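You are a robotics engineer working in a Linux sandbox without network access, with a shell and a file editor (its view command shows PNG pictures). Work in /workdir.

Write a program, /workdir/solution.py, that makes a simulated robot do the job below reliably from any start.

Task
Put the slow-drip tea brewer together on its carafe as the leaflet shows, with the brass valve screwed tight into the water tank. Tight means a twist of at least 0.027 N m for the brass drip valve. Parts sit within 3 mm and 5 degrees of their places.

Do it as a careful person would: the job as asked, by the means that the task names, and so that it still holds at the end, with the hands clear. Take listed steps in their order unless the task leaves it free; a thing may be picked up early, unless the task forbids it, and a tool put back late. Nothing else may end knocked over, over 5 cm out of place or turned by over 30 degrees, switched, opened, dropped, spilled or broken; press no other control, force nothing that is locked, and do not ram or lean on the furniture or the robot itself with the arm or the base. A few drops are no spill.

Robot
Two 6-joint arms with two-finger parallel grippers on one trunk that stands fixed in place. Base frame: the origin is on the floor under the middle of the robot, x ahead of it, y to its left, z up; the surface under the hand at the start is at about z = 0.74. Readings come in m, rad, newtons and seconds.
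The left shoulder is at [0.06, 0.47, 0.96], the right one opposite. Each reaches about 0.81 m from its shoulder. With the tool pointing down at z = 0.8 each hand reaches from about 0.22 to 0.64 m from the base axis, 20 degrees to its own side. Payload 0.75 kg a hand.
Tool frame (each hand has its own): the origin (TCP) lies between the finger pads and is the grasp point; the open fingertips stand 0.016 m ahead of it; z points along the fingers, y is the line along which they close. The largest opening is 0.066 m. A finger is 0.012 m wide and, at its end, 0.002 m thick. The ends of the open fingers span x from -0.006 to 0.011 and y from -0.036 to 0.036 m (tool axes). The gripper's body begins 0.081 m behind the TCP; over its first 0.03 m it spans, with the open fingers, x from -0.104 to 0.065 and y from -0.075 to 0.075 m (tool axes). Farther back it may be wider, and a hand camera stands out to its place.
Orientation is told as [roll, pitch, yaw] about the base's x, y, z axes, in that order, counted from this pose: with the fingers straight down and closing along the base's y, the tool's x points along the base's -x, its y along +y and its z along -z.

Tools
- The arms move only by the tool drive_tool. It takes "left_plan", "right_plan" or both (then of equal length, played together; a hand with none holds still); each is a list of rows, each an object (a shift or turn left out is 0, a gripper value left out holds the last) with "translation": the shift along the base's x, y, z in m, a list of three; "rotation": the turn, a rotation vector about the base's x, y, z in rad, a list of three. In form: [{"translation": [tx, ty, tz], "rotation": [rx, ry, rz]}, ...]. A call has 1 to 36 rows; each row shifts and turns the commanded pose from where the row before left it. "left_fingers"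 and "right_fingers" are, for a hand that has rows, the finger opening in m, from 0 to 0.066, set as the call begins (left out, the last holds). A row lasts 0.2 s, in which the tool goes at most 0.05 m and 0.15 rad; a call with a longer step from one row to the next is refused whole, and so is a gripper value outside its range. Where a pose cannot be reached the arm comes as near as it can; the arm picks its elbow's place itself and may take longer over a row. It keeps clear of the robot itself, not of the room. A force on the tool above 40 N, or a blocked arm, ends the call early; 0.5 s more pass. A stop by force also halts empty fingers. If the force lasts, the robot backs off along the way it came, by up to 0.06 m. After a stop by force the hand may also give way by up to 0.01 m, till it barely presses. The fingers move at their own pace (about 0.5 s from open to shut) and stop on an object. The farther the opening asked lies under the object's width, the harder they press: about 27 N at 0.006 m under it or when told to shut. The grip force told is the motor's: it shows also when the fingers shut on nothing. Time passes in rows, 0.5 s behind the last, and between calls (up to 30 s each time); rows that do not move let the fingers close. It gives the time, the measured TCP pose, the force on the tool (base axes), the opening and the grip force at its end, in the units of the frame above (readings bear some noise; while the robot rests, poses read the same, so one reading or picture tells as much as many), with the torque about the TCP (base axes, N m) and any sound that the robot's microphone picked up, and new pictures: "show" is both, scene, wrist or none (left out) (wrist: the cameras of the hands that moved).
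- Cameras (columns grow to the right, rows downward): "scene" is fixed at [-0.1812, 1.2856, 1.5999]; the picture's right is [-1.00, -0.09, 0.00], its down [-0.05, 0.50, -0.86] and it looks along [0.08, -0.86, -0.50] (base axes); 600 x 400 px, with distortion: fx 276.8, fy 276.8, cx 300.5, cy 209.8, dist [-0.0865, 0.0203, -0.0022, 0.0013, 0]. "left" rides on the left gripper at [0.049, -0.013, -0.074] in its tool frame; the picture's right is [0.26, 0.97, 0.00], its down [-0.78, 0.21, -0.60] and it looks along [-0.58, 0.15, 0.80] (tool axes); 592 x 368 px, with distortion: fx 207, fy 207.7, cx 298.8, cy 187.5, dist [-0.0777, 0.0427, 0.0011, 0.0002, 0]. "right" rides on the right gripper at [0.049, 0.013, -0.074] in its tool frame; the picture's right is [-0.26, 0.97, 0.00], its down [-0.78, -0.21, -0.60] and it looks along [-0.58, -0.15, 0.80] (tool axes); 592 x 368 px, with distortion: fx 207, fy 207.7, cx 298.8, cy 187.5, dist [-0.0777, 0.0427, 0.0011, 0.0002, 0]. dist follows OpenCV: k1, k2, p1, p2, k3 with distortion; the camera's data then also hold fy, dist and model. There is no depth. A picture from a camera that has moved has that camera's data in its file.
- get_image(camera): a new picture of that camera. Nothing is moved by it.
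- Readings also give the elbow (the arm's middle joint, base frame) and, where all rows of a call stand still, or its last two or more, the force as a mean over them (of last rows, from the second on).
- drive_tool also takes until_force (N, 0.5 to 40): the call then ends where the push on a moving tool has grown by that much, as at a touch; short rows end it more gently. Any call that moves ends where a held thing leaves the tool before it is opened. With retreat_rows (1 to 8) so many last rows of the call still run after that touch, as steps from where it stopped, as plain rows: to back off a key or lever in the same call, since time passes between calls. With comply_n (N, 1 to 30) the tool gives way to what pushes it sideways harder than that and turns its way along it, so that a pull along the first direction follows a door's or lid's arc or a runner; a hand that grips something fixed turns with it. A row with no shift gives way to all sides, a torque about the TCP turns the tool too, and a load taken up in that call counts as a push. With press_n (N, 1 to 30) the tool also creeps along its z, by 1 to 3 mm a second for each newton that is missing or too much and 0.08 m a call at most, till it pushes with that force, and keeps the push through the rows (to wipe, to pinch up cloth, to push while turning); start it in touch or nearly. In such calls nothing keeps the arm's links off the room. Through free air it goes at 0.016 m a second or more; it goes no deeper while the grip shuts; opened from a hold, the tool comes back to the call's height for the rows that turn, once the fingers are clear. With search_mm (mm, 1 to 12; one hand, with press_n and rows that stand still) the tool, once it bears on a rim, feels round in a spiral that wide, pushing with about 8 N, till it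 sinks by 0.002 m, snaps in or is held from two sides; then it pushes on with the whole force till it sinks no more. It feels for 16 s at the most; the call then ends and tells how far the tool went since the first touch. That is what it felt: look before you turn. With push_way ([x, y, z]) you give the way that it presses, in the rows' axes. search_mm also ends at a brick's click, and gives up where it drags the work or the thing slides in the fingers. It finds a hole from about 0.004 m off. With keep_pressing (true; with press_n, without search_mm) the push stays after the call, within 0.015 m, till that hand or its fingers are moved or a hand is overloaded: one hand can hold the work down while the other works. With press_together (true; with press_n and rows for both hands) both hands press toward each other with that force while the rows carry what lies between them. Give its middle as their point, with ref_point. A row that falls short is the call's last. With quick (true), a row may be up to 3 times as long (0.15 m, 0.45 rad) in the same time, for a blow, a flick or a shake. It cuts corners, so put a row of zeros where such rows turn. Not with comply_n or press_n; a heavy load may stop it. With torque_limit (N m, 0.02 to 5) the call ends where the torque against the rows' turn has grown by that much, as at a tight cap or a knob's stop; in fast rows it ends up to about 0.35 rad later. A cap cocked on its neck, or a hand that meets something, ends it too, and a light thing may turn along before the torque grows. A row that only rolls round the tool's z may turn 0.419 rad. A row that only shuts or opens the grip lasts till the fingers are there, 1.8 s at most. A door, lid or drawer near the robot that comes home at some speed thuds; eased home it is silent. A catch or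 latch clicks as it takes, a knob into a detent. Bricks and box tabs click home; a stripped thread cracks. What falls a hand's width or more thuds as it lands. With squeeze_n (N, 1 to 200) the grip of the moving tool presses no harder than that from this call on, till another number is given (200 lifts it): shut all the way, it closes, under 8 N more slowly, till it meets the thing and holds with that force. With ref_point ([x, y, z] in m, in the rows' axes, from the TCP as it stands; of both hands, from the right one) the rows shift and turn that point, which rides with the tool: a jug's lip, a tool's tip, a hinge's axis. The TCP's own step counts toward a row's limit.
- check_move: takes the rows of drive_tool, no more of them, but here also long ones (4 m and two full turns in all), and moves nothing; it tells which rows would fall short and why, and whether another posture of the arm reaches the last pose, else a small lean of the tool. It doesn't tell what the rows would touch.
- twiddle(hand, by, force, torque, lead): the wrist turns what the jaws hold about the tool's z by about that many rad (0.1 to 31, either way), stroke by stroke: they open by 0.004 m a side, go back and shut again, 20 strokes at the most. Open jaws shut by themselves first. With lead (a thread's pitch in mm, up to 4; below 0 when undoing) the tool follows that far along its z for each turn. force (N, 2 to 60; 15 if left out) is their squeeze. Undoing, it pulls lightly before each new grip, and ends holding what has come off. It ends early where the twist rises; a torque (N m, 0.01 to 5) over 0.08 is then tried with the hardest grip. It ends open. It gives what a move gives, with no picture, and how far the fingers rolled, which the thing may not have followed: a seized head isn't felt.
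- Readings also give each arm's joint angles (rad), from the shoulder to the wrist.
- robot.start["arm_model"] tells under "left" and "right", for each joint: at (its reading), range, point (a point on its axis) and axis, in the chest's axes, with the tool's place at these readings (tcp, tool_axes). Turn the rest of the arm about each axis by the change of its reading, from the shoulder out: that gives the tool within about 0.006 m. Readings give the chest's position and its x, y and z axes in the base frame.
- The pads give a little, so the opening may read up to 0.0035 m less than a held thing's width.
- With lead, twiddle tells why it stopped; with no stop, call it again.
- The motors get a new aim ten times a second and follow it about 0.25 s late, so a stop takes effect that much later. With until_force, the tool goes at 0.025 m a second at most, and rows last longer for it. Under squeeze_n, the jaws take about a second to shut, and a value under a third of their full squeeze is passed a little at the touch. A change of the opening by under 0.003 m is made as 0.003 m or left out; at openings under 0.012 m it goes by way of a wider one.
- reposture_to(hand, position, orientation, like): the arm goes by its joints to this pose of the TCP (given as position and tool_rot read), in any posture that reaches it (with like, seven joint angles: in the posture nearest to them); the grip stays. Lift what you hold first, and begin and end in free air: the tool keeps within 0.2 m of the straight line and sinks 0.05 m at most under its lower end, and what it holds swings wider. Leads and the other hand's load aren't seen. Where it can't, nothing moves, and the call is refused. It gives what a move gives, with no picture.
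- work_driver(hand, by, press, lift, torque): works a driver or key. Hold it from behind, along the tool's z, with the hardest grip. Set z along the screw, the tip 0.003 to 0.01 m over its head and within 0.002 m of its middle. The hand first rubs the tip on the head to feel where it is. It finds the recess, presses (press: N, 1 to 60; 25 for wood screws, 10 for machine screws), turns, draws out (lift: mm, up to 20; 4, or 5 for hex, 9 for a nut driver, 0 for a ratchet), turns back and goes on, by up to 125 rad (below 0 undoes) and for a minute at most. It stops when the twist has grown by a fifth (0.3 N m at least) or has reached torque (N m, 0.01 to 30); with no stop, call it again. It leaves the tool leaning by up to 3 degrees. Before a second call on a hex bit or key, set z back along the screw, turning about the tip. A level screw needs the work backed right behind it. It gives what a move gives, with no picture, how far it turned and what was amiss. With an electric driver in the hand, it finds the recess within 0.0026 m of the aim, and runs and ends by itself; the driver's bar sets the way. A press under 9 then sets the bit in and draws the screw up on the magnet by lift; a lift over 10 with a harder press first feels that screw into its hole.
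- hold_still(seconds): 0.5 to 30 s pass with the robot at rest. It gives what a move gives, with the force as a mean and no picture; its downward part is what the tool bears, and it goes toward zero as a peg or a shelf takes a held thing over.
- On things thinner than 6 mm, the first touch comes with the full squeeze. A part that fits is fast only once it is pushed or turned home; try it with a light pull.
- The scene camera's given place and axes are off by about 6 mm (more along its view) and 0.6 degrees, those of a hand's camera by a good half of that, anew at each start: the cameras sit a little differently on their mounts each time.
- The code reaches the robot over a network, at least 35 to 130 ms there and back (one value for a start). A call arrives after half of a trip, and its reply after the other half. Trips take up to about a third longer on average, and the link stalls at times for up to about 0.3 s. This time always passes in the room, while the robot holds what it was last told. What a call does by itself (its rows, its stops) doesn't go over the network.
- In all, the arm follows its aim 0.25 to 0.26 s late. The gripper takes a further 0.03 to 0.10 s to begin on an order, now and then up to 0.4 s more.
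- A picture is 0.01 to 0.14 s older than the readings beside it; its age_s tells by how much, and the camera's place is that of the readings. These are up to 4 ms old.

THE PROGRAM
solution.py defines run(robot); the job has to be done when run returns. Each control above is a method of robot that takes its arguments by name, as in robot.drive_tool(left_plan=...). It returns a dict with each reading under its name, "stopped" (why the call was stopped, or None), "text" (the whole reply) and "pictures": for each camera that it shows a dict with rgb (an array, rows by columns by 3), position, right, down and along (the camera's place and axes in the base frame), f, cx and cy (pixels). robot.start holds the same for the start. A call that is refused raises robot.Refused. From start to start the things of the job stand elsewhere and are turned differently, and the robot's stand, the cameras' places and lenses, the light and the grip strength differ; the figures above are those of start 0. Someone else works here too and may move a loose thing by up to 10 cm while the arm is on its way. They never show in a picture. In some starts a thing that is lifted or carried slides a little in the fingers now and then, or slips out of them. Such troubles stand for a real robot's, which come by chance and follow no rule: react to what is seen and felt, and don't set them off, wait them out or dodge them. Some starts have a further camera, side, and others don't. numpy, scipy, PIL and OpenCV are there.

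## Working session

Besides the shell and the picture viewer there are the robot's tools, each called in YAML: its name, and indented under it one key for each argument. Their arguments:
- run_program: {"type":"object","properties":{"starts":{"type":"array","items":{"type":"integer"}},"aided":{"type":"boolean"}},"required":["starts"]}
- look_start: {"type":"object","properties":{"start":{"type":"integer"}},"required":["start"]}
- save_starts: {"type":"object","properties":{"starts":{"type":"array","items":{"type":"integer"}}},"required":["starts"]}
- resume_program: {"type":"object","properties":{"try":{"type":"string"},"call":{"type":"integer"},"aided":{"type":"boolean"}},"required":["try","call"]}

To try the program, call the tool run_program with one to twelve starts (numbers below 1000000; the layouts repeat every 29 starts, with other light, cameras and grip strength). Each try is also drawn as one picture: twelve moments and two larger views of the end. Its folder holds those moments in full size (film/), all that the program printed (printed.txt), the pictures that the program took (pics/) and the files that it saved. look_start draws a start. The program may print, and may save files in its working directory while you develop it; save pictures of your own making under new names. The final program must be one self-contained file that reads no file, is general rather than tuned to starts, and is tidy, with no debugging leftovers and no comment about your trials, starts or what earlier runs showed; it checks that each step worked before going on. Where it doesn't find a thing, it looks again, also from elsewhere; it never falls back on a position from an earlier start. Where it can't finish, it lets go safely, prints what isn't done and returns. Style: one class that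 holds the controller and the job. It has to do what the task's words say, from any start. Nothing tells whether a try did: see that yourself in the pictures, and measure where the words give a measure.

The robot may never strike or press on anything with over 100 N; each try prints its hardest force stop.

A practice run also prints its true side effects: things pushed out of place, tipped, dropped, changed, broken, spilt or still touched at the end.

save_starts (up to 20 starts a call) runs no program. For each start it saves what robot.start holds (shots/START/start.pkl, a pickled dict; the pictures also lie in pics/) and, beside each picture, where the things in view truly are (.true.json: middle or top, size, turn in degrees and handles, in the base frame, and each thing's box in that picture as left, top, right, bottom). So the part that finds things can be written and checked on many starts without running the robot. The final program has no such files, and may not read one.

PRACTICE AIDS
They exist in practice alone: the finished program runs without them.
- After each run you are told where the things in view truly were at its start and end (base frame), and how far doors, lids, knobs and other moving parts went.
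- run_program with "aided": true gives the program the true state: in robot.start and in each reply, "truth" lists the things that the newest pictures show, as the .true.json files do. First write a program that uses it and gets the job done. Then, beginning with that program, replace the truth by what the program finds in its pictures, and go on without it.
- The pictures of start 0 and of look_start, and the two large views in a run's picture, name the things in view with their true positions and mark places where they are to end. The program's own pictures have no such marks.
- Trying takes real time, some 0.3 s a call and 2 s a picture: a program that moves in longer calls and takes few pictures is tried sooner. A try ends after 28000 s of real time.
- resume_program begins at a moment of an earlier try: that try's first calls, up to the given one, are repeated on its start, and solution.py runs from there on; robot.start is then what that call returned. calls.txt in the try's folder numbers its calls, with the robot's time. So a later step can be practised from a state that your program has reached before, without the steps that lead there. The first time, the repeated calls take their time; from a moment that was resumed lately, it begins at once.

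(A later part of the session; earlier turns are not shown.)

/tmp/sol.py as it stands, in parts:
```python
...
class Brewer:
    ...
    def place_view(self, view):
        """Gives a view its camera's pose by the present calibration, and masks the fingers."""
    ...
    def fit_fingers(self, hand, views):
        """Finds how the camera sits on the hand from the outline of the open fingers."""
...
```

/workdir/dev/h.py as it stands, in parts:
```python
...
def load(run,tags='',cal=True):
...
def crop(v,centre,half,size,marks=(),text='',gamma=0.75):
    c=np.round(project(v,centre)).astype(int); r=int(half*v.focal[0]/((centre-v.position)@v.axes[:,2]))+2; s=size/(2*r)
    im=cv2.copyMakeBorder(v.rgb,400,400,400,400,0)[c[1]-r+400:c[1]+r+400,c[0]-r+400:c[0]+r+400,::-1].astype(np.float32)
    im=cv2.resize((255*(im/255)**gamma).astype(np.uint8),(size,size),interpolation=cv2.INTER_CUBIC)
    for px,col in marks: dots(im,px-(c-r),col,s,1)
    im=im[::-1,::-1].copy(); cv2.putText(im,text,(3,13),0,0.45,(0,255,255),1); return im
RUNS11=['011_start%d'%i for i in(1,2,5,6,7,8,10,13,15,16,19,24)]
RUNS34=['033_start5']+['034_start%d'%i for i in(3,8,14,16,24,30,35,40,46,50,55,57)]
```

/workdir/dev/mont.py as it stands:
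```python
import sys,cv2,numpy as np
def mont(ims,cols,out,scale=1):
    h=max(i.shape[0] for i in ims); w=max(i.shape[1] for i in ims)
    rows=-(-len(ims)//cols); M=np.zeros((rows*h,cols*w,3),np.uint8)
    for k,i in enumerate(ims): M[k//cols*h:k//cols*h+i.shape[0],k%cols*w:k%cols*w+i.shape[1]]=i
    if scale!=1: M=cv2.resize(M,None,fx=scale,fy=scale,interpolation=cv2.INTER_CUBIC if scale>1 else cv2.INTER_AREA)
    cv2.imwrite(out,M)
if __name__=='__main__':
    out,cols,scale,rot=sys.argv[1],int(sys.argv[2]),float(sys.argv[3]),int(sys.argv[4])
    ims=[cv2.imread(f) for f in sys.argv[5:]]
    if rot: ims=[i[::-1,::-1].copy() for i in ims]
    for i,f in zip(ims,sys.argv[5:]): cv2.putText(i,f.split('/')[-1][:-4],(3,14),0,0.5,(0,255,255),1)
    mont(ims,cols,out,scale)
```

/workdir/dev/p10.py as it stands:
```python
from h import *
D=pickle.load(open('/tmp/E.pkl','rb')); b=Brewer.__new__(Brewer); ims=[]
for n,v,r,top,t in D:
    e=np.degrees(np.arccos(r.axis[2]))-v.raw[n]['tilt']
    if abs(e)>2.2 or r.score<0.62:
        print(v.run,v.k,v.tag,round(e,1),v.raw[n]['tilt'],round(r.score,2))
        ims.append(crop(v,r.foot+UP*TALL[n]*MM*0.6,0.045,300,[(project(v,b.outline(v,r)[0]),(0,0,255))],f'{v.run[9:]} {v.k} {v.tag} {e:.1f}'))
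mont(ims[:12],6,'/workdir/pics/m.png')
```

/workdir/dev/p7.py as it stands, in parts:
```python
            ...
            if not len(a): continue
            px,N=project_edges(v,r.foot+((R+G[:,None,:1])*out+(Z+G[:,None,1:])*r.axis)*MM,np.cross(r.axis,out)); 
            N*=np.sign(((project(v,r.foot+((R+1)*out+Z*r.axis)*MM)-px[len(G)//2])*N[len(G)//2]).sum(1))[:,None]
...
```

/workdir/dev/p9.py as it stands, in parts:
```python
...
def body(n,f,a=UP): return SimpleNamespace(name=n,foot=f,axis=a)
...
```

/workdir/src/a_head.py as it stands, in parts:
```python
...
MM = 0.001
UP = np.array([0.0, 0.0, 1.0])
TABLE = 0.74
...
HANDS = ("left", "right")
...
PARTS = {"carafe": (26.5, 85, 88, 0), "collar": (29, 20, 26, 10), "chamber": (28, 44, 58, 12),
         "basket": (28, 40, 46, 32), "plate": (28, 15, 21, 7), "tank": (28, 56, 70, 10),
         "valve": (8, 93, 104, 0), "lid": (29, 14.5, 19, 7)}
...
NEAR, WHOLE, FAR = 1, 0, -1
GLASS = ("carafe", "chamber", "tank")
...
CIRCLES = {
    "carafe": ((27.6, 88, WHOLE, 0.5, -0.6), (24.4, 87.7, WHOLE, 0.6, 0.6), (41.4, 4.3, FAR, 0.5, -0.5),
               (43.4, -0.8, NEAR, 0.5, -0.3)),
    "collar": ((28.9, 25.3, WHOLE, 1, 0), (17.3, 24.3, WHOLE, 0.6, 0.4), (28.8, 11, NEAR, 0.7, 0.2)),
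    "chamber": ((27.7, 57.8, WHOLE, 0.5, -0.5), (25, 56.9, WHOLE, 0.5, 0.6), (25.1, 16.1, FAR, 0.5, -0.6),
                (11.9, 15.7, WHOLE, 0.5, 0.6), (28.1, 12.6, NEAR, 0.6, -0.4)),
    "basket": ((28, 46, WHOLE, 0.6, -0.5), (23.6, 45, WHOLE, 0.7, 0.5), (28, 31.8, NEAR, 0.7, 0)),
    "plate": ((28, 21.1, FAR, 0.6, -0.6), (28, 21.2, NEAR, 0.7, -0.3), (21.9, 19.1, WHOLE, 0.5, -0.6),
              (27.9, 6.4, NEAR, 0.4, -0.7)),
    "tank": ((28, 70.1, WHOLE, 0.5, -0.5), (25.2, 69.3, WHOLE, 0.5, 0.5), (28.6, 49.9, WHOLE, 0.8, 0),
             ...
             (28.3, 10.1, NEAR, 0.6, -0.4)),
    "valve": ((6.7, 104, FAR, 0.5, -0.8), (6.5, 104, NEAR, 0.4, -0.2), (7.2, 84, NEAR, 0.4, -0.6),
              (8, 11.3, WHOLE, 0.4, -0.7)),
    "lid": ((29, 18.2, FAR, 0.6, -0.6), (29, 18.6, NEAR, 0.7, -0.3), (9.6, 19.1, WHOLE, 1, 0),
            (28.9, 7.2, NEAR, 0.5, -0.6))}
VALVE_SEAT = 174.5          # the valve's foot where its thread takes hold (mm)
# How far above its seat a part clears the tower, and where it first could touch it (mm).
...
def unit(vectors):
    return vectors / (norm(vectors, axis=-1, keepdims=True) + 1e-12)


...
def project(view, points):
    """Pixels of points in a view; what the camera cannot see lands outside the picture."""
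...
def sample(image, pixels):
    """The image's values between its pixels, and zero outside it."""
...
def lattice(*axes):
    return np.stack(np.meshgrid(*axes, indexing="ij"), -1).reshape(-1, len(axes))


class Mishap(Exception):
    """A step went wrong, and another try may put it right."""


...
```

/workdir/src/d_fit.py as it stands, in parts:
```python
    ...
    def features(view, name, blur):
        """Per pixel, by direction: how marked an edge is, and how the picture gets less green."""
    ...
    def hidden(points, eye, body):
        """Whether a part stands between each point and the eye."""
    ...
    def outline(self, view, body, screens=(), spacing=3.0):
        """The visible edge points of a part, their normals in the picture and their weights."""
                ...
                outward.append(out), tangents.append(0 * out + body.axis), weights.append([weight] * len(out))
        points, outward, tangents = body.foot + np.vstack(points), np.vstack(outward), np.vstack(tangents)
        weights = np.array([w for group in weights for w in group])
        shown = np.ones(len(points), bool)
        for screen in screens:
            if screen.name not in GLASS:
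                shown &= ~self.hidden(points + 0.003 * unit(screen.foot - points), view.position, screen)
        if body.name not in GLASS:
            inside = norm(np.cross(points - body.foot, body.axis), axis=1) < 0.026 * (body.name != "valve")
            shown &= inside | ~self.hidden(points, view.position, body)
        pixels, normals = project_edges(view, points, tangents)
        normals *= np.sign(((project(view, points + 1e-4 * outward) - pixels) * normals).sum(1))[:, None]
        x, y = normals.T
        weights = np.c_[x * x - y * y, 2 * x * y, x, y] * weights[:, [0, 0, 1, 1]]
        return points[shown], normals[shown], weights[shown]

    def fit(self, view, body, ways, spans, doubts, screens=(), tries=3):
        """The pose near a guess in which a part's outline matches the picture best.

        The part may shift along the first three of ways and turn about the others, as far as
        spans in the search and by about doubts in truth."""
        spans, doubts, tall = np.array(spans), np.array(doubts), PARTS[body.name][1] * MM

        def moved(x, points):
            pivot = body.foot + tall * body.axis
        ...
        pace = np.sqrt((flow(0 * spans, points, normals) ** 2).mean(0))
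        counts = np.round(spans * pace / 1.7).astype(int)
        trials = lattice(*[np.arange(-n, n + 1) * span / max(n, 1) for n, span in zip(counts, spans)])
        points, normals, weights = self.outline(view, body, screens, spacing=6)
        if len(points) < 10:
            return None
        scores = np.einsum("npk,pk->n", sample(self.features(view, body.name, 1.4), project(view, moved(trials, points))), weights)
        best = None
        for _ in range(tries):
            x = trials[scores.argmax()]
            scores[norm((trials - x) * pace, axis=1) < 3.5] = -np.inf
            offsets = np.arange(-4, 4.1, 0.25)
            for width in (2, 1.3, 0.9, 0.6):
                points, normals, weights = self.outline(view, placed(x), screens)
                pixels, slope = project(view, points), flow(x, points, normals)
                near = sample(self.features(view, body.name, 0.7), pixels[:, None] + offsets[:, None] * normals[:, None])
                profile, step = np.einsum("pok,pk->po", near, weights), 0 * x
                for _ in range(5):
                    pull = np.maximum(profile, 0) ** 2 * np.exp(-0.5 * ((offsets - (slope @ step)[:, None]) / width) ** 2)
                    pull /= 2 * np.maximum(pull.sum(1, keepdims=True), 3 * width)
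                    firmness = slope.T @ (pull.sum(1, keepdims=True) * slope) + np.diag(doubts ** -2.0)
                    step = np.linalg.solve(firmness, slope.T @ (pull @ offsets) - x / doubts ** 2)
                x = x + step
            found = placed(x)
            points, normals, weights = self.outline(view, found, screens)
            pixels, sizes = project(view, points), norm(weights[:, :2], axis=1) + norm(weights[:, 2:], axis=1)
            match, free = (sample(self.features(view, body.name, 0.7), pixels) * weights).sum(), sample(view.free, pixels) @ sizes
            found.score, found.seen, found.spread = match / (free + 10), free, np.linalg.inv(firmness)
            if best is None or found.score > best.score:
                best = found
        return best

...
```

View /workdir/pics/m.png

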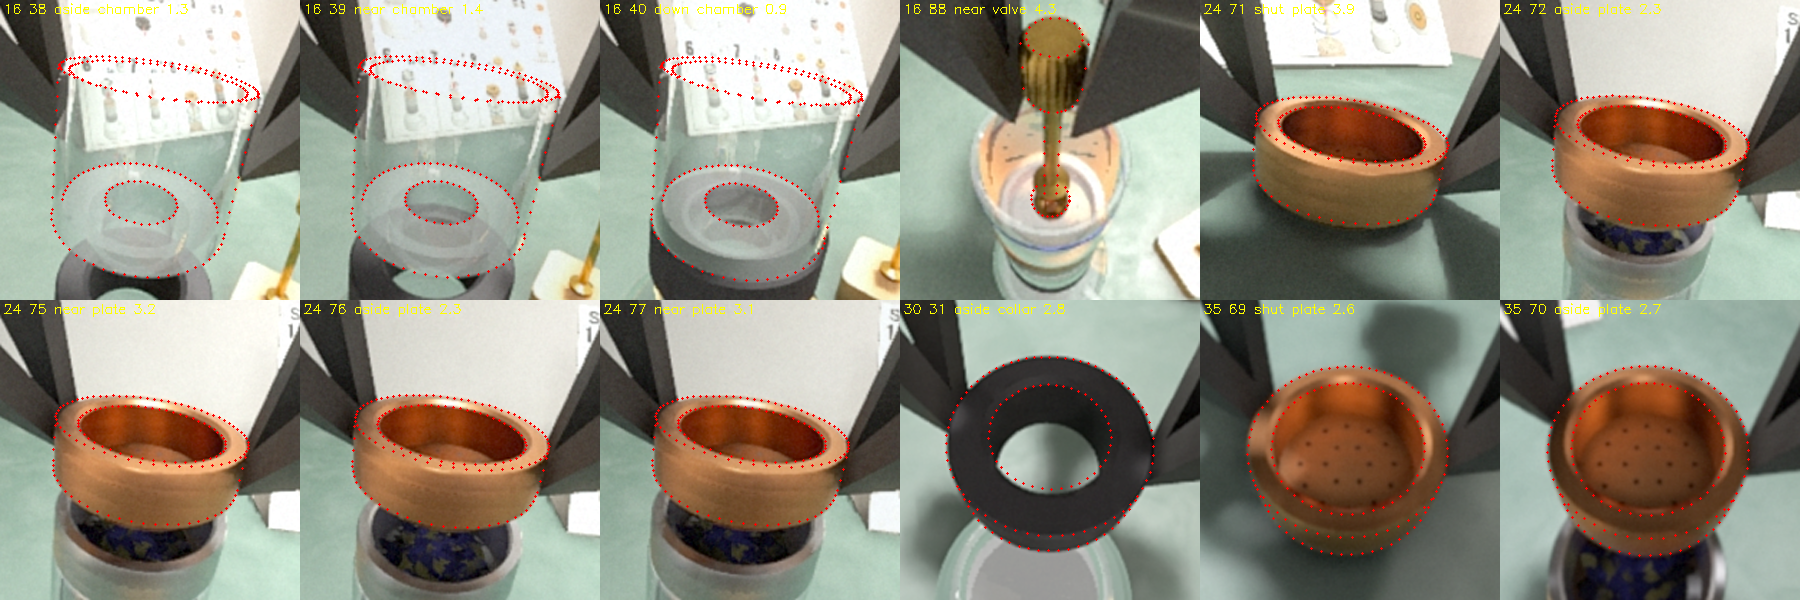

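```bash
cd /workdir && python - <<'E'
s=open('src/a_head.py').read()
s=s.replace('''(17.3, 24.3, WHOLE, 0.6, 0.4), (28.8, 11, NEAR, 0.7, 0.2)),''','''(28.8, 11, NEAR, 0.7, 0.2), (19.2, 26, WHOLE, 0.3, 0.1),
               (17.3, 24.3, WHOLE, 0.6, 0.4), (17.3, 0.5, FAR, 0.7, 0.3)),''')
s=s.replace('''(21.9, 19.1, WHOLE, 0.5, -0.6),
              (27.9, 6.4, NEAR, 0.4, -0.7)),''','''(27.9, 6.4, NEAR, 0.4, -0.7),
              (23.4, 21.1, WHOLE, 0.5, -0.2), (21.9, 19.3, WHOLE, 0.5, -0.5), (21.7, 4.3, FAR, 0.5, 0.4)),''')
s=s.replace('''(9.6, 19.1, WHOLE, 1, 0),
            (28.9, 7.2, NEAR, 0.5, -0.6))}''','''(28.9, 7.2, NEAR, 0.5, -0.6),
            (9.6, 19.1, WHOLE, 1, 0), (9.4, 3.5, FAR, 0.5, 0.3))}''').replace('(43.4, -0.8, NEAR','(43.5, -0.5, NEAR').replace('(6.7, 104, FAR','(6.6, 103.7, FAR').replace('(6.5, 104, NEAR','(6.5, 104.6, NEAR')
open('src/a_head.py','w').write(s)
s=open('src/d_fit.py').read()
s=s.replace('''            inside = norm(np.cross(points - body.foot, body.axis), axis=1) < 0.026 * (body.name != "valve")
            shown &= inside | ~self.hidden(points, view.position, body)
''','''            height, radius = (points - body.foot) @ body.axis, norm(np.cross(points - body.foot, body.axis), axis=1)
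            inside = (radius < 0.026) & (weights[:, 0] > 0) & (body.name != "valve") & (abs(tangents @ body.axis) < 0.5)
            shown &= inside | ~self.hidden(points, view.position, body)
            for bore, lip, *_ in np.array(CIRCLES[body.name]) * MM:
                rays = (view.position - points) * ((lip - height) / (eye @ body.axis - height))[:, None]
                shown &= ~inside | (lip < height + MM) | (norm(np.cross(points + rays - body.foot, body.axis), axis=1) < bore)
''').replace(' & (weights[:, 0] > 0)','')
s=s.replace('''        for _ in range(tries):
            x = trials[scores.argmax()]
            scores[norm((trials - x) * pace, axis=1) < 3.5] = -np.inf
''','''        for first in (True, False, False, False):
            x = 0 * spans if first else trials[scores.argmax()]
            scores[norm((trials - x) * pace, axis=1) < 2.5] = -np.inf
''').replace(', tries=3','')
open('src/d_fit.py','w').write(s)
E
cd dev; export OMP_NUM_THREADS=1 OPENBLAS_NUM_THREADS=1;  python p6.py | grep -E "collar|plate|lid"; python p9.py | grep -v near | cut -c1-150; python p10.py
sed -i 's/^            px,N=project_edges(v,r.foot+((R+G/            if n not in GLASS+("valve",) and R<26:\n                P=r.foot+(R*out+Z*r.axis)*MM; O=b.outline(v,r,spacing=1)[0]; out=out[norm(P[:,None]-O,axis=-1).min(1)<0.0007]\n                if not len(out): continue\n&/' p7.py; python p7.py collar plate lid 2>/dev/null | grep -v wall
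```

```text
collar 0 36 [-1.   0.  -0.3] [1.9 0.9 1.8] score [67.  74.7 89.4] tilt [0.4 1.8] 0.12s []
collar 1 12 [-1.4 -0.5  0.3] [1.5 0.8 0.8] score [106.7 111.5 124.1] tilt [0.8 1.2] 0.10s []
plate 0 44 [ 0.4  0.3 -1. ] [1.9 1.5 1.2] score [ 86.   95.  120.6] tilt [0.3 0.7] 0.12s []
plate 1 11 [ 0.2 -0.6 -1.4] [1.1 1.4 1.1] score [102.2 105.9 118.5] tilt [0.5 1.1] 0.11s []
lid 0 29 [ 0.8 -0.3  0.9] [2.2 1.9 1.2] score [ 99.1 124.9 144.9] tilt [0.2 0.7] 0.09s []
lid 1 8 [-1.2 -0.8 -0.4] [1.9 1.2 1.2] score [104.5 109.  113. ] tilt [0.5 0.8] 0.09s []
carafe 55 [-0.8 -0.4  0.2] [1.8 1.1 1.1] score [64.1 83.2 98.2] tilt [-0.9  0.4  1.2] y [-0.3  0.3  0.9] 0.18s [('16', 23)]
collar 58 [-0.2 -0.9 -0. ] [1.7 1.3 1.4] score [ 67.9  80.5 111.6] tilt [-0.8  0.3  1.7] y [-0.5  0.1  0.9] 0.10s []
      aside 12 [-0.2 -0.1  0.5] [0.8 0.4 1.6] score [58.5 91.2] seen [110.8 133.7] sd [0.2 0.3] []
chamber 60 [-0.7  0.1 -0.5] [1.6 1.  1.1] score [ 48.4  77.7 100.2] tilt [-0.9  0.3  1.4] y [-0.8  0.1  1.1] 0.13s []
      aside 12 [ 0.6  0.1 -0. ] [0.4 0.4 0.2] score [53.8 77.6] seen [147.7 165.9] sd [0.2 0.3] []
basket 60 [ 0.2 -1.  -0.1] [1.6 1.4 1.6] score [79.3 84.1 94. ] tilt [-1.   0.8  2.2] y [-0.6  0.2  1.1] 0.09s []
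      aside 12 [-0.5 -0.1  0.5] [0.7 0.5 0.4] score [ 85.6 118.7] seen [137.9 174.9] sd [0.1 0.4] []
plate 78 [-0.8  0.3  0.7] [1.5 1.3 1. ] score [ 85.5  98.4 112.9] tilt [-0.9  0.4  1.1] y [-1.   0.1  1.1] 0.12s []
      aside 15 [ 0.3  0.2 -0.1] [0.6 0.4 0.4] score [77.2 90.8] seen [73.4 95.7] sd [0.2 0.5] []
tank 58 [-1.   0.5  0.2] [1.3 1.  1.2] score [ 66.1  77.4 100.1] tilt [-0.9  0.4  0.9] y [-1.  -0.1  1.1] 0.18s []
      aside 10 [0.1 0.3 1. ] [0.7 0.5 0.4] score [40.1 59.2] seen [147.4 189.3] sd [0.3 0.4] []
valve 37 [ 0.3 -1.1  0.7] [2.2 1.6 1.7] score [ 71.8  86.5 108.1] tilt [-0.9  0.2  4.1] y [-0.5  0.1  1.2] 0.07s []
      aside 9 [-0.4  0.3  2.9] [0.8 0.7 1.4] score [57.9 69.8] seen [293.  296.8] sd [0.2 0.2] []
lid 48 [-1.  -1.  -0.2] [2.  1.8 1.6] score [ 89.2  99.7 135.9] tilt [-1.2  0.6  2. ] y [-0.6 -0.1  0.9] 0.08s [('35', 100)]
      aside 8 [-0.6 -0.3  1.9] [0.5 0.4 1.4] score [62.1 79.8] seen [198.4 251.3] sd [0.1 0.2] []
034_start16 38 aside chamber 1.3 0 0.48
034_start16 39 near chamber 1.4 0 0.56
034_start16 40 down chamber 0.9 0 0.57
034_start16 88 near valve 4.1 1 1.08
034_start46 71 near valve 2.4 0 1.09
034_start57 62 near valve 2.4 0 1.1
collar (28.9, 25.3, 0, 1, 0) -> (28.9, 25.2) e 1.40 p 0.29
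collar (28.8, 11, 1, 0.7, 0.2) -> (28.7, 10.6) e 1.33 p 0.64
collar (19.2, 26, 0, 0.3, 0.1) -> (17.3, 24.5) e 1.16 p 0.87
collar (17.3, 24.3, 0, 0.6, 0.4) -> (17.2, 24.3) e 1.16 p 0.89
collar (17.3, 0.5, -1, 0.7, 0.3) -> (17.4, 0.6) e 1.00 p -0.27
collar (19.5, 26, -1, 1, 0.5) -> (17.5, 24.0) e 1.08 p 1.07
plate (28, 21.1, -1, 0.6, -0.6) -> (28.0, 21.3) e 1.51 p -1.60
plate (28, 21.2, 1, 0.7, -0.3) -> (28.0, 21.5) e 1.42 p -0.59
plate (27.9, 6.4, 1, 0.4, -0.7) -> (27.9, 6.1) e 0.94 p -1.44
plate (23.4, 21.1, 0, 0.5, -0.2) -> (21.9, 19.3) e 1.12 p -1.24
plate (21.9, 19.3, 0, 0.5, -0.5) -> (22.0, 18.9) e 1.10 p -1.36
plate (21.7, 4.3, -1, 0.5, 0.4) -> (21.5, 4.7) e 1.06 p 1.25
plate (22, 4, -1, 1, 0) -> (21.7, 4.2) e 1.06 p 1.19
lid (29, 18.2, -1, 0.6, -0.6) -> (29.0, 18.2) e 1.65 p -1.55
lid (29, 18.6, 1, 0.7, -0.3) -> (29.1, 18.8) e 1.28 p -0.86
lid (28.9, 7.2, 1, 0.5, -0.6) -> (28.8, 7.1) e 1.14 p -1.51
lid (9.6, 19.1, 0, 1, 0) -> (9.6, 19.3) e 1.68 p -0.43
lid (9.4, 3.5, -1, 0.5, 0.3) -> (9.0, 3.7) e 0.67 p 0.78
```

```bash
cd /workdir && sed -i 's/(17.3, 0.5, FAR, 0.7, 0.3)/(17.3, 0.5, FAR, 0.7, 0)/; s/(9.4, 3.5, FAR, 0.5, 0.3)/(9.1, 3.6, FAR, 0.4, 0.3)/; s/(28.8, 11, NEAR, 0.7, 0.2)/(28.7, 10.7, NEAR, 0.7, 0.2)/' src/a_head.py && cd dev && cat > p11.py <<'E'
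from h import *
import collections
PR={'lid':[(20,19)],'plate':[(12,15)],'collar':[(23,26)],'basket':[(9,38),(25.8,46)],'tank':[(5,14),(28.4,52),(18,13)],'chamber':[(19,16)],'carafe':[(22,4)],'holder':[(18,22)],'valve':[(2,95)],'table':[(50,0)]}
C=collections.defaultdict(list); T=[]; a=np.arange(12)*np.pi/6; O=np.c_[np.cos(a),np.sin(a),0*a]
for run in RUNS34:
    b,V=load(run,'^survey')
    for v in V:
        L=np.log(cv2.GaussianBlur(v.rgb.astype(np.float32),(0,0),0.8)+12)
        px=project(v,np.c_[lattice(np.arange(0.38,0.62,0.01),np.arange(-0.35,0.45,0.01)),np.full(24*80,0.74)]); ok=sample(v.free,px)>0.99
        F=np.dstack([L[...,0]-L[...,1],L[...,2]-L[...,1],L[...,1]]); t=np.median(sample(F,px[ok]),0); T.append(t); F-=t
        for n,prs in PR.items():
            m='lid' if n=='table' else n
            if m not in v.truth: continue
            ray=v.truth[m]-v.position
            if norm(ray)>0.42: continue
            for r,z in prs:
                px=project(v,v.truth[m]+(O*r+UP*z)*MM)
                if sample(v.free,px).min()>0.99: C[n,r,z].append(sample(F,px))
np.set_printoptions(precision=2)
print('table',np.percentile(T,[0,5,50,95,100],axis=0).T)
for k,x in C.items():
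    x=np.array(x); m=x.mean(1); x=x.reshape(-1,3); print(k,len(m),'\n  px ',*np.percentile(x,[5,25,50,75,95],axis=0).T,'\n  avg',*np.percentile(m,[5,50,95],axis=0).T)
E
python p11.py; python - <<'E'
from h import *
b,V=load('034_start35','^survey'); mont([v.rgb[::-1,::-1,::-1] for v in V[:7]+V[9:11]],3,'/workdir/pics/m.png',0.9)
E
```

```text
table [[-0.18 -0.17 -0.13 -0.09 -0.07]
 [-0.18 -0.16 -0.11 -0.06 -0.04]
 [ 4.85  5.01  5.21  5.39  5.49]]
('lid', 20, 19) 47 
  px  [0.1  0.15 0.18 0.26 0.41] [-0.36 -0.22 -0.15 -0.07  0.03] [-0.38  0.21  0.28  0.33  0.38] 
  avg [0.12 0.19 0.37] [-0.32 -0.14 -0.03] [-0.22  0.29  0.36]
('collar', 23, 26) 53 
  px  [0.12 0.14 0.15 0.15 0.17] [0.08 0.1  0.1  0.11 0.12] [-1.29 -0.47 -0.36 -0.31 -0.24] 
  avg [0.13 0.15 0.16] [0.09 0.1  0.11] [-1.01 -0.38 -0.26]
('holder', 18, 22) 41 
  px  [0.1  0.14 0.23 0.38 0.46] [-0.55 -0.32 -0.2  -0.11  0.01] [-0.61 -0.12  0.19  0.28  0.36] 
  avg [0.16 0.23 0.42] [-0.42 -0.22 -0.08] [-0.5   0.14  0.3 ]
('valve', 2, 95) 37 
  px  [0.12 0.3  0.35 0.38 0.44] [-0.83 -0.75 -0.7  -0.61  0.11] [-0.96 -0.72 -0.47  0.01  0.32] 
  avg [0.12 0.35 0.43] [-0.79 -0.72  0.11] [-0.92 -0.48  0.28]
('table', 50, 0) 33 
  px  [-0.02  0.01  0.02  0.03  0.05] [-0.04 -0.01  0.    0.01  0.02] [-0.84 -0.1  -0.01  0.05  0.11] 
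  avg [-0.01  0.02  0.04] [-0.02  0.    0.01] [-0.43 -0.06  0.06]
('chamber', 19, 16) 49 
  px  [0.03 0.05 0.07 0.09 0.12] [0.03 0.04 0.05 0.06 0.07] [-0.11 -0.03  0.05  0.15  0.23] 
  avg [0.05 0.06 0.12] [0.04 0.05 0.07] [-0.04  0.06  0.14]
('plate', 12, 15) 64 
  px  [0.09 0.22 0.5  0.62 0.75] [-0.51 -0.39 -0.34 -0.17  0.13] [-1.01 -0.35 -0.07  0.19  0.36] 
  avg [0.1  0.51 0.71] [-0.47 -0.35  0.12] [-0.71 -0.07  0.35]
('carafe', 22, 4) 64 
  px  [0.03 0.05 0.08 0.09 0.12] [0.03 0.04 0.05 0.06 0.07] [-0.13 -0.04  0.07  0.15  0.24] 
  avg [0.05 0.07 0.11] [0.04 0.05 0.06] [-0.09  0.07  0.15]
('basket', 9, 38) 48 
  px  [0.15 0.16 0.17 0.18 0.21] [0.08 0.23 0.33 0.45 0.6 ] [-1.43 -0.66 -0.48 -0.33 -0.15] 
  avg [0.15 0.17 0.2 ] [0.25 0.35 0.41] [-1.45 -0.45 -0.3 ]
('basket', 25.8, 46) 39 
  px  [0.09 0.11 0.13 0.14 0.17] [0.04 0.06 0.08 0.1  0.13] [-0.43 -0.08  0.07  0.16  0.3 ] 
  avg [0.11 0.13 0.16] [0.05 0.09 0.11] [-0.28  0.05  0.22]
('tank', 5, 14) 53 
  px  [0.13 0.17 0.19 0.22 0.32] [-0.45 -0.18 -0.11 -0.01  0.17] [-0.64 -0.35 -0.24 -0.13  0.08] 
  avg [0.14 0.2  0.3 ] [-0.43 -0.08  0.06] [-0.52 -0.25 -0.02]
('tank', 18, 13) 50 
  px  [0.02 0.04 0.06 0.09 0.12] [0.03 0.04 0.05 0.07 0.19] [-0.26 -0.13 -0.04  0.05  0.16] 
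  avg [0.04 0.06 0.11] [0.05 0.07 0.1 ] [-0.13 -0.04  0.06]
('tank', 28.4, 52) 39 
  px  [-0.04 -0.01  0.02  0.05  0.14] [-0.02  0.03  0.07  0.13  0.25] [-0.46 -0.31 -0.22 -0.07  0.06] 
  avg [-0.01  0.02  0.07] [-0.01  0.09  0.16] [-0.29 -0.2  -0.08]
```

View /workdir/pics/m.png

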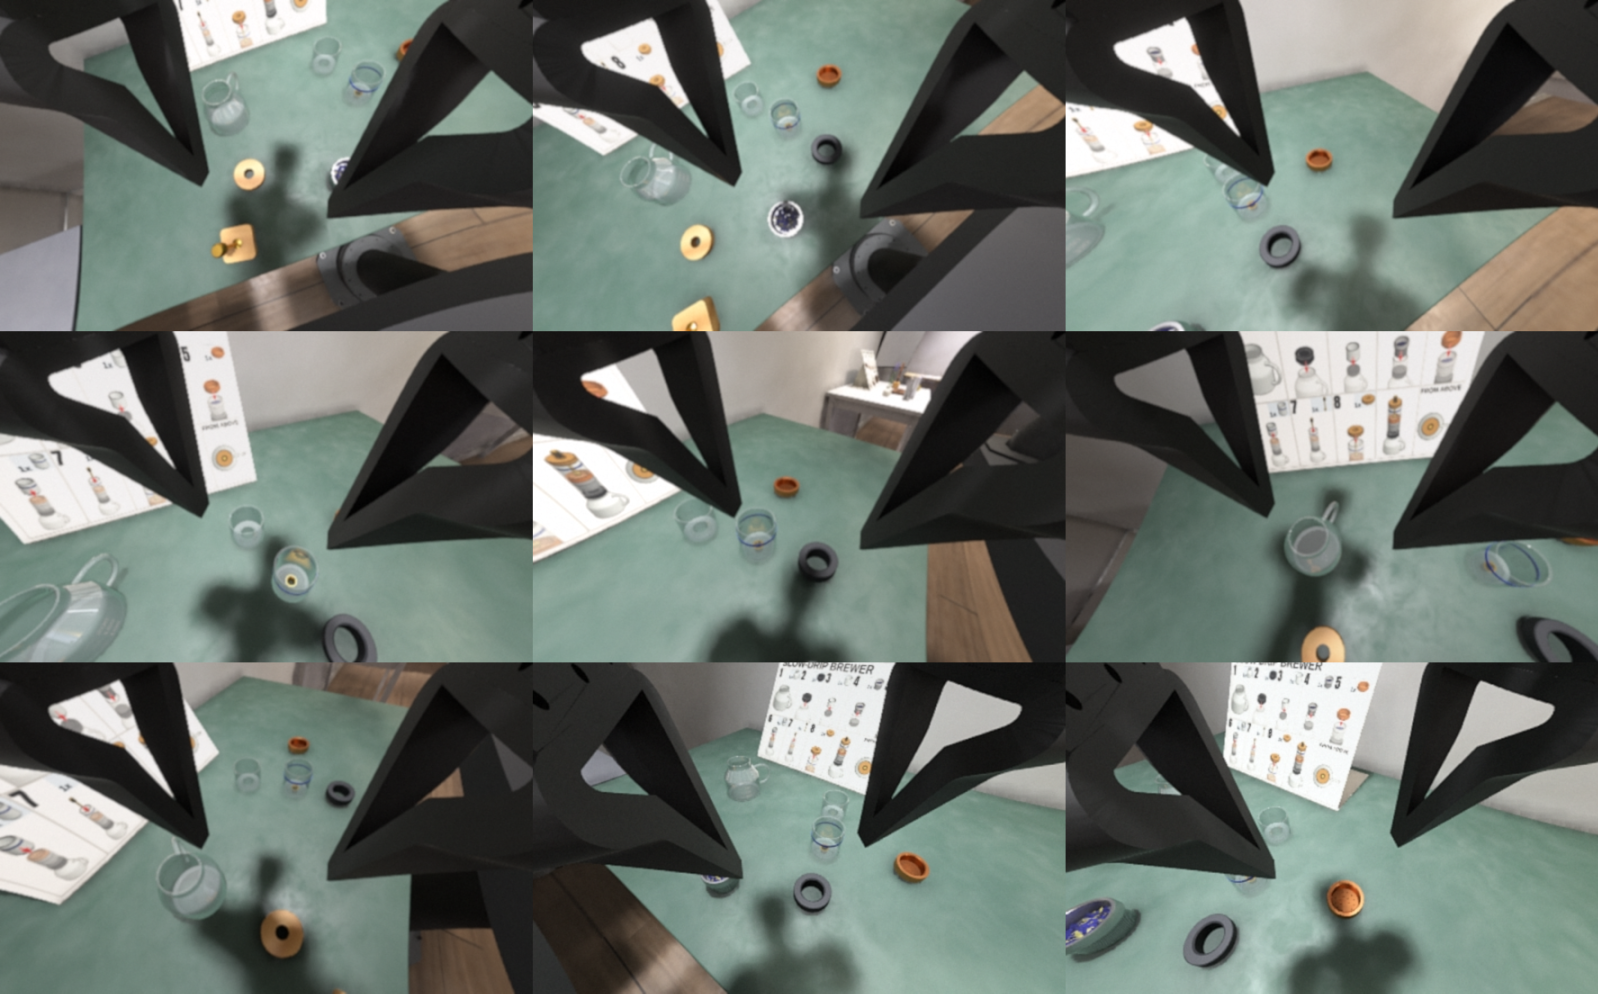

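```bash
cd /workdir && python - <<'E'
s=open('src/a_head.py').read()
s=s.replace('''VALVE_SEAT = ''','''# Colours against the table's (log red / green, log blue / green, log green): mean and spread.
COLOURS = {"table": ((0, 0, -0.3), (0.04, 0.035, 1)), "glass": ((0.09, 0.07, 0.05), (0.04, 0.035, 0.4)),
           "black": ((0.15, 0.1, -0.9), (0.05, 0.05, 0.55)), "flowers": ((0.17, 0.4, -0.8), (0.08, 0.18, 0.7)),
           "copper": ((0.6, -0.35, -0.3), (0.2, 0.2, 0.6)), "bamboo": ((0.25, -0.2, 0.1), (0.14, 0.15, 0.45)),
           "brass": ((0.35, -0.7, -0.4), (0.15, 0.25, 0.7))}
# What shows of each part from above: a ring of one colour (inner and outer radius, height; mm).
PATCHES = {"carafe": ("glass", 0, 39, 4), "collar": ("black", 17, 28, 22), "chamber": ("glass", 12, 26, 14),
           "basket": ("flowers", 0, 19, 36), "plate": ("copper", 0, 26, 16), "tank": ("glass", 10, 26, 12),
           "valve": ("bamboo", 9, 26, 10), "lid": ("bamboo", 11, 27, 18)}
CELL = 0.005
GROUND = np.stack(np.meshgrid(np.arange(0.12, 0.9, CELL), np.arange(-0.6, 0.7, CELL), [0], indexing="ij"), -1)[:, :, 0]
VALVE_SEAT = ''',1)
s=s.replace('''class Mishap(''','''def upright(name, foot):
    return SimpleNamespace(name=name, foot=foot, axis=UP)


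class Mishap(''')
open('src/a_head.py','w').write(s)
E
cat > src/e_find.py <<'E'

    # ------------------------------------------------------------------ finding

    @staticmethod
    def likeness(view, colour):
        """How much each pixel has a colour, judged against the table's in the same picture."""
        if "hues" not in view.features:
            red, green, blue = np.log(cv2.GaussianBlur(view.rgb.astype(np.float32), (0, 0), 0.8) + 12).transpose(2, 0, 1)
            hues = np.dstack([red - green, blue - green, green])
            greenish = (hues[..., :2].max(2) < -0.02) & (hues[..., :2].sum(2) < -0.1) & (view.free > 0)
            view.features["hues"] = hues - (np.median(hues[greenish], 0) if greenish.any() else 0)
        if colour not in view.features:
            mean, spread = np.float32(COLOURS[colour])
            view.features[colour] = np.exp(-0.5 * (((view.features["hues"] - mean) / spread) ** 2).sum(2)) * view.free
        return view.features[colour]

    def spot(self, view, name, loose):
        """The likely sightings of a part that stands on the table; loose allows for a poorly known camera."""
        colour, inner, outer, height = PATCHES[name]
        floor = TABLE + 0.011 * (name == "valve")
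        ground = GROUND + UP * (floor + height * MM)
        pixels, rays = project(view, ground), ground - view.position
        radii = np.hypot(*np.mgrid[-14:15, -14:15]) * CELL / MM

        def ring(image, low, high):
            kernel = np.float32((radii >= low) & (radii <= high))
            return cv2.filter2D(sample(image, pixels), -1, kernel / kernel.sum())

        same, around = self.likeness(view, colour), ring(view.free, outer + 8, outer + 22) + 0.1
        fitness = ring(same, inner, outer) - ring(same, outer + 8, outer + 22) / around
        fitness *= ring(self.likeness(view, "table"), outer + 10, outer + 26) > 0.25 * around
        fitness *= (norm(rays, axis=-1) < 0.52) & (unit(rays)[..., 2] < -0.38) & (rays @ view.axes[:, 2] > 0.05)
        sightings = []
        for _ in range(4 if colour in ("glass", "bamboo") else 2):
            cell = np.unravel_index(fitness.argmax(), fitness.shape)
            strength, ray, far = fitness[cell], unit(rays[cell]), norm(rays[cell])
            if strength < 0.15:
                break
            fitness[norm(ground - ground[cell], axis=-1) < 0.05] = 0
            side = unit(np.cross(ray, view.axes[:, 1]))
            ways = np.array([side, np.cross(ray, side), ray, *np.eye(3)[:2]])
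            depth, tilt = (0.12 * far, 0.05) if loose else (0.02 * far, 0.015)
            found = self.fit(view, upright(name, GROUND[cell] + UP * floor), ways,
                             [0.01, 0.01, depth, 0, 0], [0.02, 0.02, depth, tilt, tilt])
            if found and found.shown > 0.75:
                found.view, found.strength = view, strength
                found.top = (found.foot + found.axis * PARTS[name][2] * MM - view.position) @ view.axes
                sightings.append(found)
        return sightings
E
python - <<'E'
s=open('/workdir/src/d_fit.py').read()
s=s.replace("found.score, found.seen, found.spread = match / (free + 10), free, np.linalg.inv(firmness)","found.score, found.seen, found.shown, found.spread = match / (free + 10), free, free / (sizes.sum() + 1), np.linalg.inv(firmness)")
open('/workdir/src/d_fit.py','w').write(s)
E
cd dev; cat > p12.py <<'E'
from h import *
from multiprocessing import Pool
def go(run):
    b,V=load(run,'^survey' if run[:3]!='011' else '',cal=False); t=time.process_time(); out=[]
    for h in HANDS: b.fit_fingers(h,[v for v in V if v.hand==h])
    for v in V:
        b.place_view(v)
        for n in PARTS:
            S=b.spot(v,n,True); f=v.truth.get(n)
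            for s in S:
                s.view=None; s.run,s.k=run,v.k; s.far=norm(s.top); s.what=min(list(v.truth)+['none'],key=lambda m:norm(v.truth[m][:2]-s.foot[:2])+0.001*(m=='holder') if m!='none' else 0.05)
            vis=f is not None and norm(f-v.position)<0.48 and unit(f-v.position)[2]<-0.45 and sample(v.free,project(v,b.outline(v,upright(n,f))[0])).mean()>0.95
            out.append((n,vis,S,run,v.k))
        v.features={}
    return out,time.process_time()-t
if __name__=='__main__':
    cv2.setNumThreads(1)
    with Pool(2) as p: R=p.map(go,RUNS34+RUNS11)
    D=sum([r[0] for r in R],[]); print('time',np.mean([r[1] for r in R])); pickle.dump(D,open('/tmp/S.pkl','wb'))
    for n in PARTS:
        T=[s for m,vis,S,*_ in D if m==n for s in S if s.what==n]; F=[s for m,vis,S,*_ in D if m==n for s in S if s.what!=n]
        print(n,'vis',sum(vis for m,vis,S,*_ in D if m==n),'found',sum(any(s.what==n for s in S) for m,vis,S,*_ in D if m==n and vis),'true',len(T),'score',np.percentile([s.score*100 for s in T],[0,10,25,50]),'str',np.percentile([s.strength*100 for s in T],[0,10,50]),'false',len(F),[(s.what,round(s.score*100),round(s.strength*100)) for s in sorted(F,key=lambda s:-s.score)[:7]])
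E
export OMP_NUM_THREADS=1 OPENBLAS_NUM_THREADS=1; time python p12.py
```

```text
time 13.361311768760002
carafe vis 81 found 77 true 139 score [ 7.  32.8 54.3 68.7] str [15.2 18.7 57.1] false 440 [('chamber', 75, 34), ('tank', 74, 35), ('basket', 74, 18), ('tank', 72, 35), ('basket', 71, 18), ('chamber', 70, 32), ('plate', 68, 19)]
collar vis 109 found 108 true 135 score [ 84.2 104.3 113.7 121.2] str [24.4 52.1 61.4] false 190 [('basket', 95, 31), ('basket', 94, 21), ('basket', 88, 25), ('basket', 86, 23), ('basket', 81, 38), ('basket', 80, 32), ('basket', 74, 22)]
chamber vis 94 found 93 true 136 score [ 5.3 58.9 65.4 71.7] str [16.  27.3 42.1] false 744 [('tank', 85, 51), ('tank', 84, 53), ('tank', 83, 40), ('tank', 81, 71), ('carafe', 77, 44), ('tank', 76, 43), ('carafe', 75, 55)]
basket vis 89 found 85 true 121 score [14.8 72.7 80.5 91.9] str [20.4 40.5 62.6] false 10 [('collar', 70, 15), ('collar', 69, 15), ('collar', 66, 16), ('collar', 66, 16), ('none', 62, 16), ('collar', 62, 21), ('collar', 60, 16)]
plate vis 124 found 95 true 142 score [ 78.1  93.3 100.3 106.3] str [15.2 25.3 53.1] false 136 [('lid', 103, 29), ('none', 98, 46), ('none', 97, 26), ('none', 97, 23), ('none', 94, 53), ('lid', 91, 28), ('lid', 90, 24)]
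tank vis 96 found 94 true 133 score [19.8 49.3 56.  62.7] str [16.4 24.6 32.6] false 681 [('chamber', 106, 66), ('chamber', 106, 61), ('lid', 104, 20), ('chamber', 104, 54), ('chamber', 104, 50), ('chamber', 102, 46), ('chamber', 101, 49)]
valve vis 77 found 71 true 95 score [10.3 58.2 89.8 98.7] str [15.5 20.6 37.2] false 405 [('plate', 79, 25), ('lid', 69, 34), ('lid', 68, 29), ('lid', 64, 39), ('lid', 61, 33), ('lid', 60, 30), ('lid', 58, 59)]
lid vis 123 found 120 true 173 score [  6.8 120.1 127.8 137.3] str [15.2 25.  45.2] false 352 [('plate', 118, 19), ('plate', 102, 16), ('plate', 99, 27), ('plate', 99, 15), ('plate', 98, 31), ('plate', 98, 31), ('plate', 98, 27)]
real	2m58.901s
user	5m32.021s
sys	0m3.779s
```

```bash
cd /workdir/dev; cat > p13.py <<'E'
from h import *
from multiprocessing import Pool
import collections
a=np.arange(16)*np.pi/8; O=np.c_[np.cos(a),np.sin(a),0*a]
def go(run):
    b,V=load(run,'^survey'); out=[]; ims=[]
    for v in V:
        for n in GLASS+('plate',):
            S=b.spot(v,n,False); f=v.truth.get(n); H=v.features['hues']
            for s in S:
                s.view=None; s.run,s.k=run,v.k; s.far=norm(s.top); s.what=min(list(v.truth)+['none'],key=lambda m:norm(v.truth[m][:2]-s.foot[:2]) if m!='none' else 0.03)
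                ring=lambda r,z:sample(H,project(v,s.foot+(O*r+UP*z)*MM)).mean(0)
                s.c=ring(5,14)-ring(18,14); s.st=ring(28.4,52)-(ring(28.4,45)+ring(28.4,59))/2; s.o=ring(35,4)
                out.append(s)
            if n=='plate' and f is not None and not any(s.what==n for s in S) and norm(f-v.position)<0.48 and unit(f-v.position)[2]<-0.45 and sample(v.free,project(v,b.outline(v,upright(n,f))[0])).mean()>0.95: ims.append(crop(v,f,0.08,200,text=f'{run[9:]} {v.k}'))
        v.features={}
    return out,ims
if __name__=='__main__':
    cv2.setNumThreads(1); np.set_printoptions(precision=0)
    with Pool(2) as p: R=p.map(go,RUNS34)
    C=collections.defaultdict(list); mont(sum([r[1] for r in R],[])[:16],8,'/workdir/pics/m.png')
    for s in sum([r[0] for r in R],[]): C[s.name,s.what if s.what in GLASS+(s.name,) else 'other'].append(s)
    P=lambda x:np.percentile(np.array(x)*100,[5,50,95],axis=0).T
    for k in sorted(C): S=C[k]; print(k,len(S),'score',P([s.score for s in S]),'str',P([s.strength for s in S]),'centre',*P([s.c[:2] for s in S]),'stripe',*P([s.st[1:] for s in S]))
E
export OMP_NUM_THREADS=1 OPENBLAS_NUM_THREADS=1; time python p13.py
```

```text
('carafe', 'carafe') 79 score [ 40.  72. 105.] str [18. 57. 72.] centre [-2.  0.  2.] [-1.  0.  1.] stripe [-0.  0.  0.] [-1.  0.  2.]
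('carafe', 'chamber') 55 score [11. 15. 55.] str [16. 23. 33.] centre [-4.  1.  5.] [-4.  1.  3.] stripe [-0. -0.  0.] [-2. -0.  2.]
('carafe', 'other') 144 score [ 8. 16. 31.] str [15. 20. 56.] centre [-5.  0.  4.] [-4.  0.  3.] stripe [-1.  0.  1.] [-3.  0.  3.]
('carafe', 'tank') 50 score [11. 37. 63.] str [16. 19. 33.] centre [-2.  4.  8.] [-7.  0. 14.] stripe [-1. -0.  1.] [-1.  0.  2.]
('chamber', 'carafe') 91 score [18. 27. 53.] str [33. 57. 66.] centre [-2.  0.  2.] [-1.  0.  1.] stripe [-1. -0.  0.] [-6. -0.  2.]
('chamber', 'chamber') 69 score [ 54.  71. 113.] str [26. 44. 65.] centre [-8. -3.  1.] [-8. -3. -2.] stripe [-0.  0.  1.] [-2. -0.  3.]
('chamber', 'other') 250 score [ 7. 16. 38.] str [16. 20. 32.] centre [-6. -0.  2.] [-6. -0.  3.] stripe [-1.  0.  1.] [-5.  0.  3.]
('chamber', 'tank') 75 score [35. 46. 66.] str [27. 35. 47.] centre [ 3. 11. 18.] [-44. -13.   3.] stripe [-3.  2.  8.] [-14.  -4.   3.]
('plate', 'other') 66 score [33. 62. 92.] str [16. 24. 51.] centre [-13.   4.  21.] [-22.  -3.  15.] stripe [-1.  0.  1.] [-5. -0.  5.]
('plate', 'plate') 92 score [ 90. 108. 125.] str [26. 54. 70.] centre [-15.  -8.   4.] [ 3. 10. 17.] stripe [-4.  0.  2.] [-7.  0.  7.]
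('tank', 'carafe') 83 score [21. 42. 69.] str [26. 56. 65.] centre [-2.  1.  3.] [-1.  0.  1.] stripe [-1. -0.  0.] [-3.  1.  4.]
('tank', 'chamber') 67 score [30. 48. 97.] str [23. 41. 61.] centre [-8. -3.  2.] [-8. -2. -1.] stripe [0. 1. 1.] [-0.  2.  5.]
('tank', 'other') 229 score [ 7. 18. 43.] str [15. 21. 37.] centre [-4. -0.  3.] [-6. -0.  2.] stripe [-1.  0.  1.] [-4.  0.  3.]
('tank', 'tank') 73 score [49. 64. 84.] str [24. 34. 45.] centre [ 9. 12. 20.] [-45. -14.   0.] stripe [-0.  7. 16.] [-23. -12.  -1.]
real	0m41.179s
user	1m17.124s
sys	0m0.752s
```

View /workdir/pics/m.png

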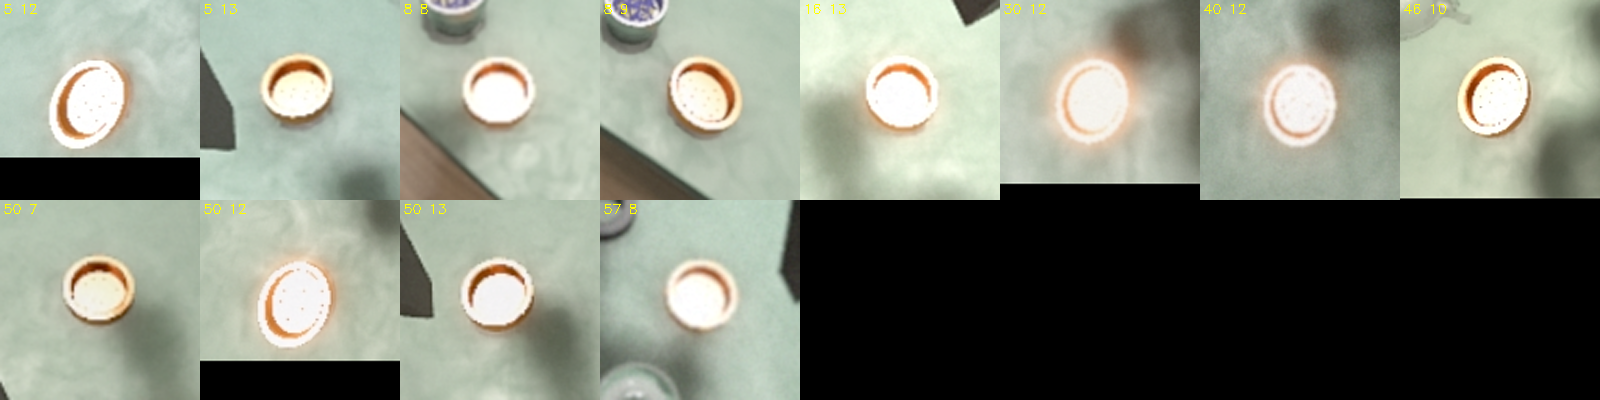

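```bash
cd /workdir/dev; cat > p14.py <<'E'
from h import *
R=[]
for run in RUNS34:
    for t,h,r,l,x in pickle.load(open(f'/workdir/runs/{run}/log.pkl','rb'))[0]:
        if t[:4] not in('down','turn'): R.append((l[h+'_joint angles'][3],norm(l[h+'_ft_force'])))
R=np.array(R)
for a in np.arange(0.4,1.5,0.1):
    m=(R[:,0]>=a)&(R[:,0]<a+0.1)
    if m.any(): print('%.1f'%a,m.sum(),np.percentile(R[m,1],[50,90,100]))
E
python p14.py
```

```text
0.4 2 [27.4 27.5 27.6]
0.5 20 [19.4 28.2 29.5]
0.6 38 [23.7 32.3 33.1]
0.7 23 [24.9 31.8 33. ]
0.8 109 [20.5 27.4 31. ]
0.9 116 [21.5 25.3 29. ]
1.0 90 [11.9 24.  28.2]
1.1 57 [16.8 21.1 24.1]
1.2 55 [ 7.5 18.9 24.9]
1.3 47 [ 7.2 17.2 18.2]
1.4 39 [ 6.3 16.3 21. ]
```

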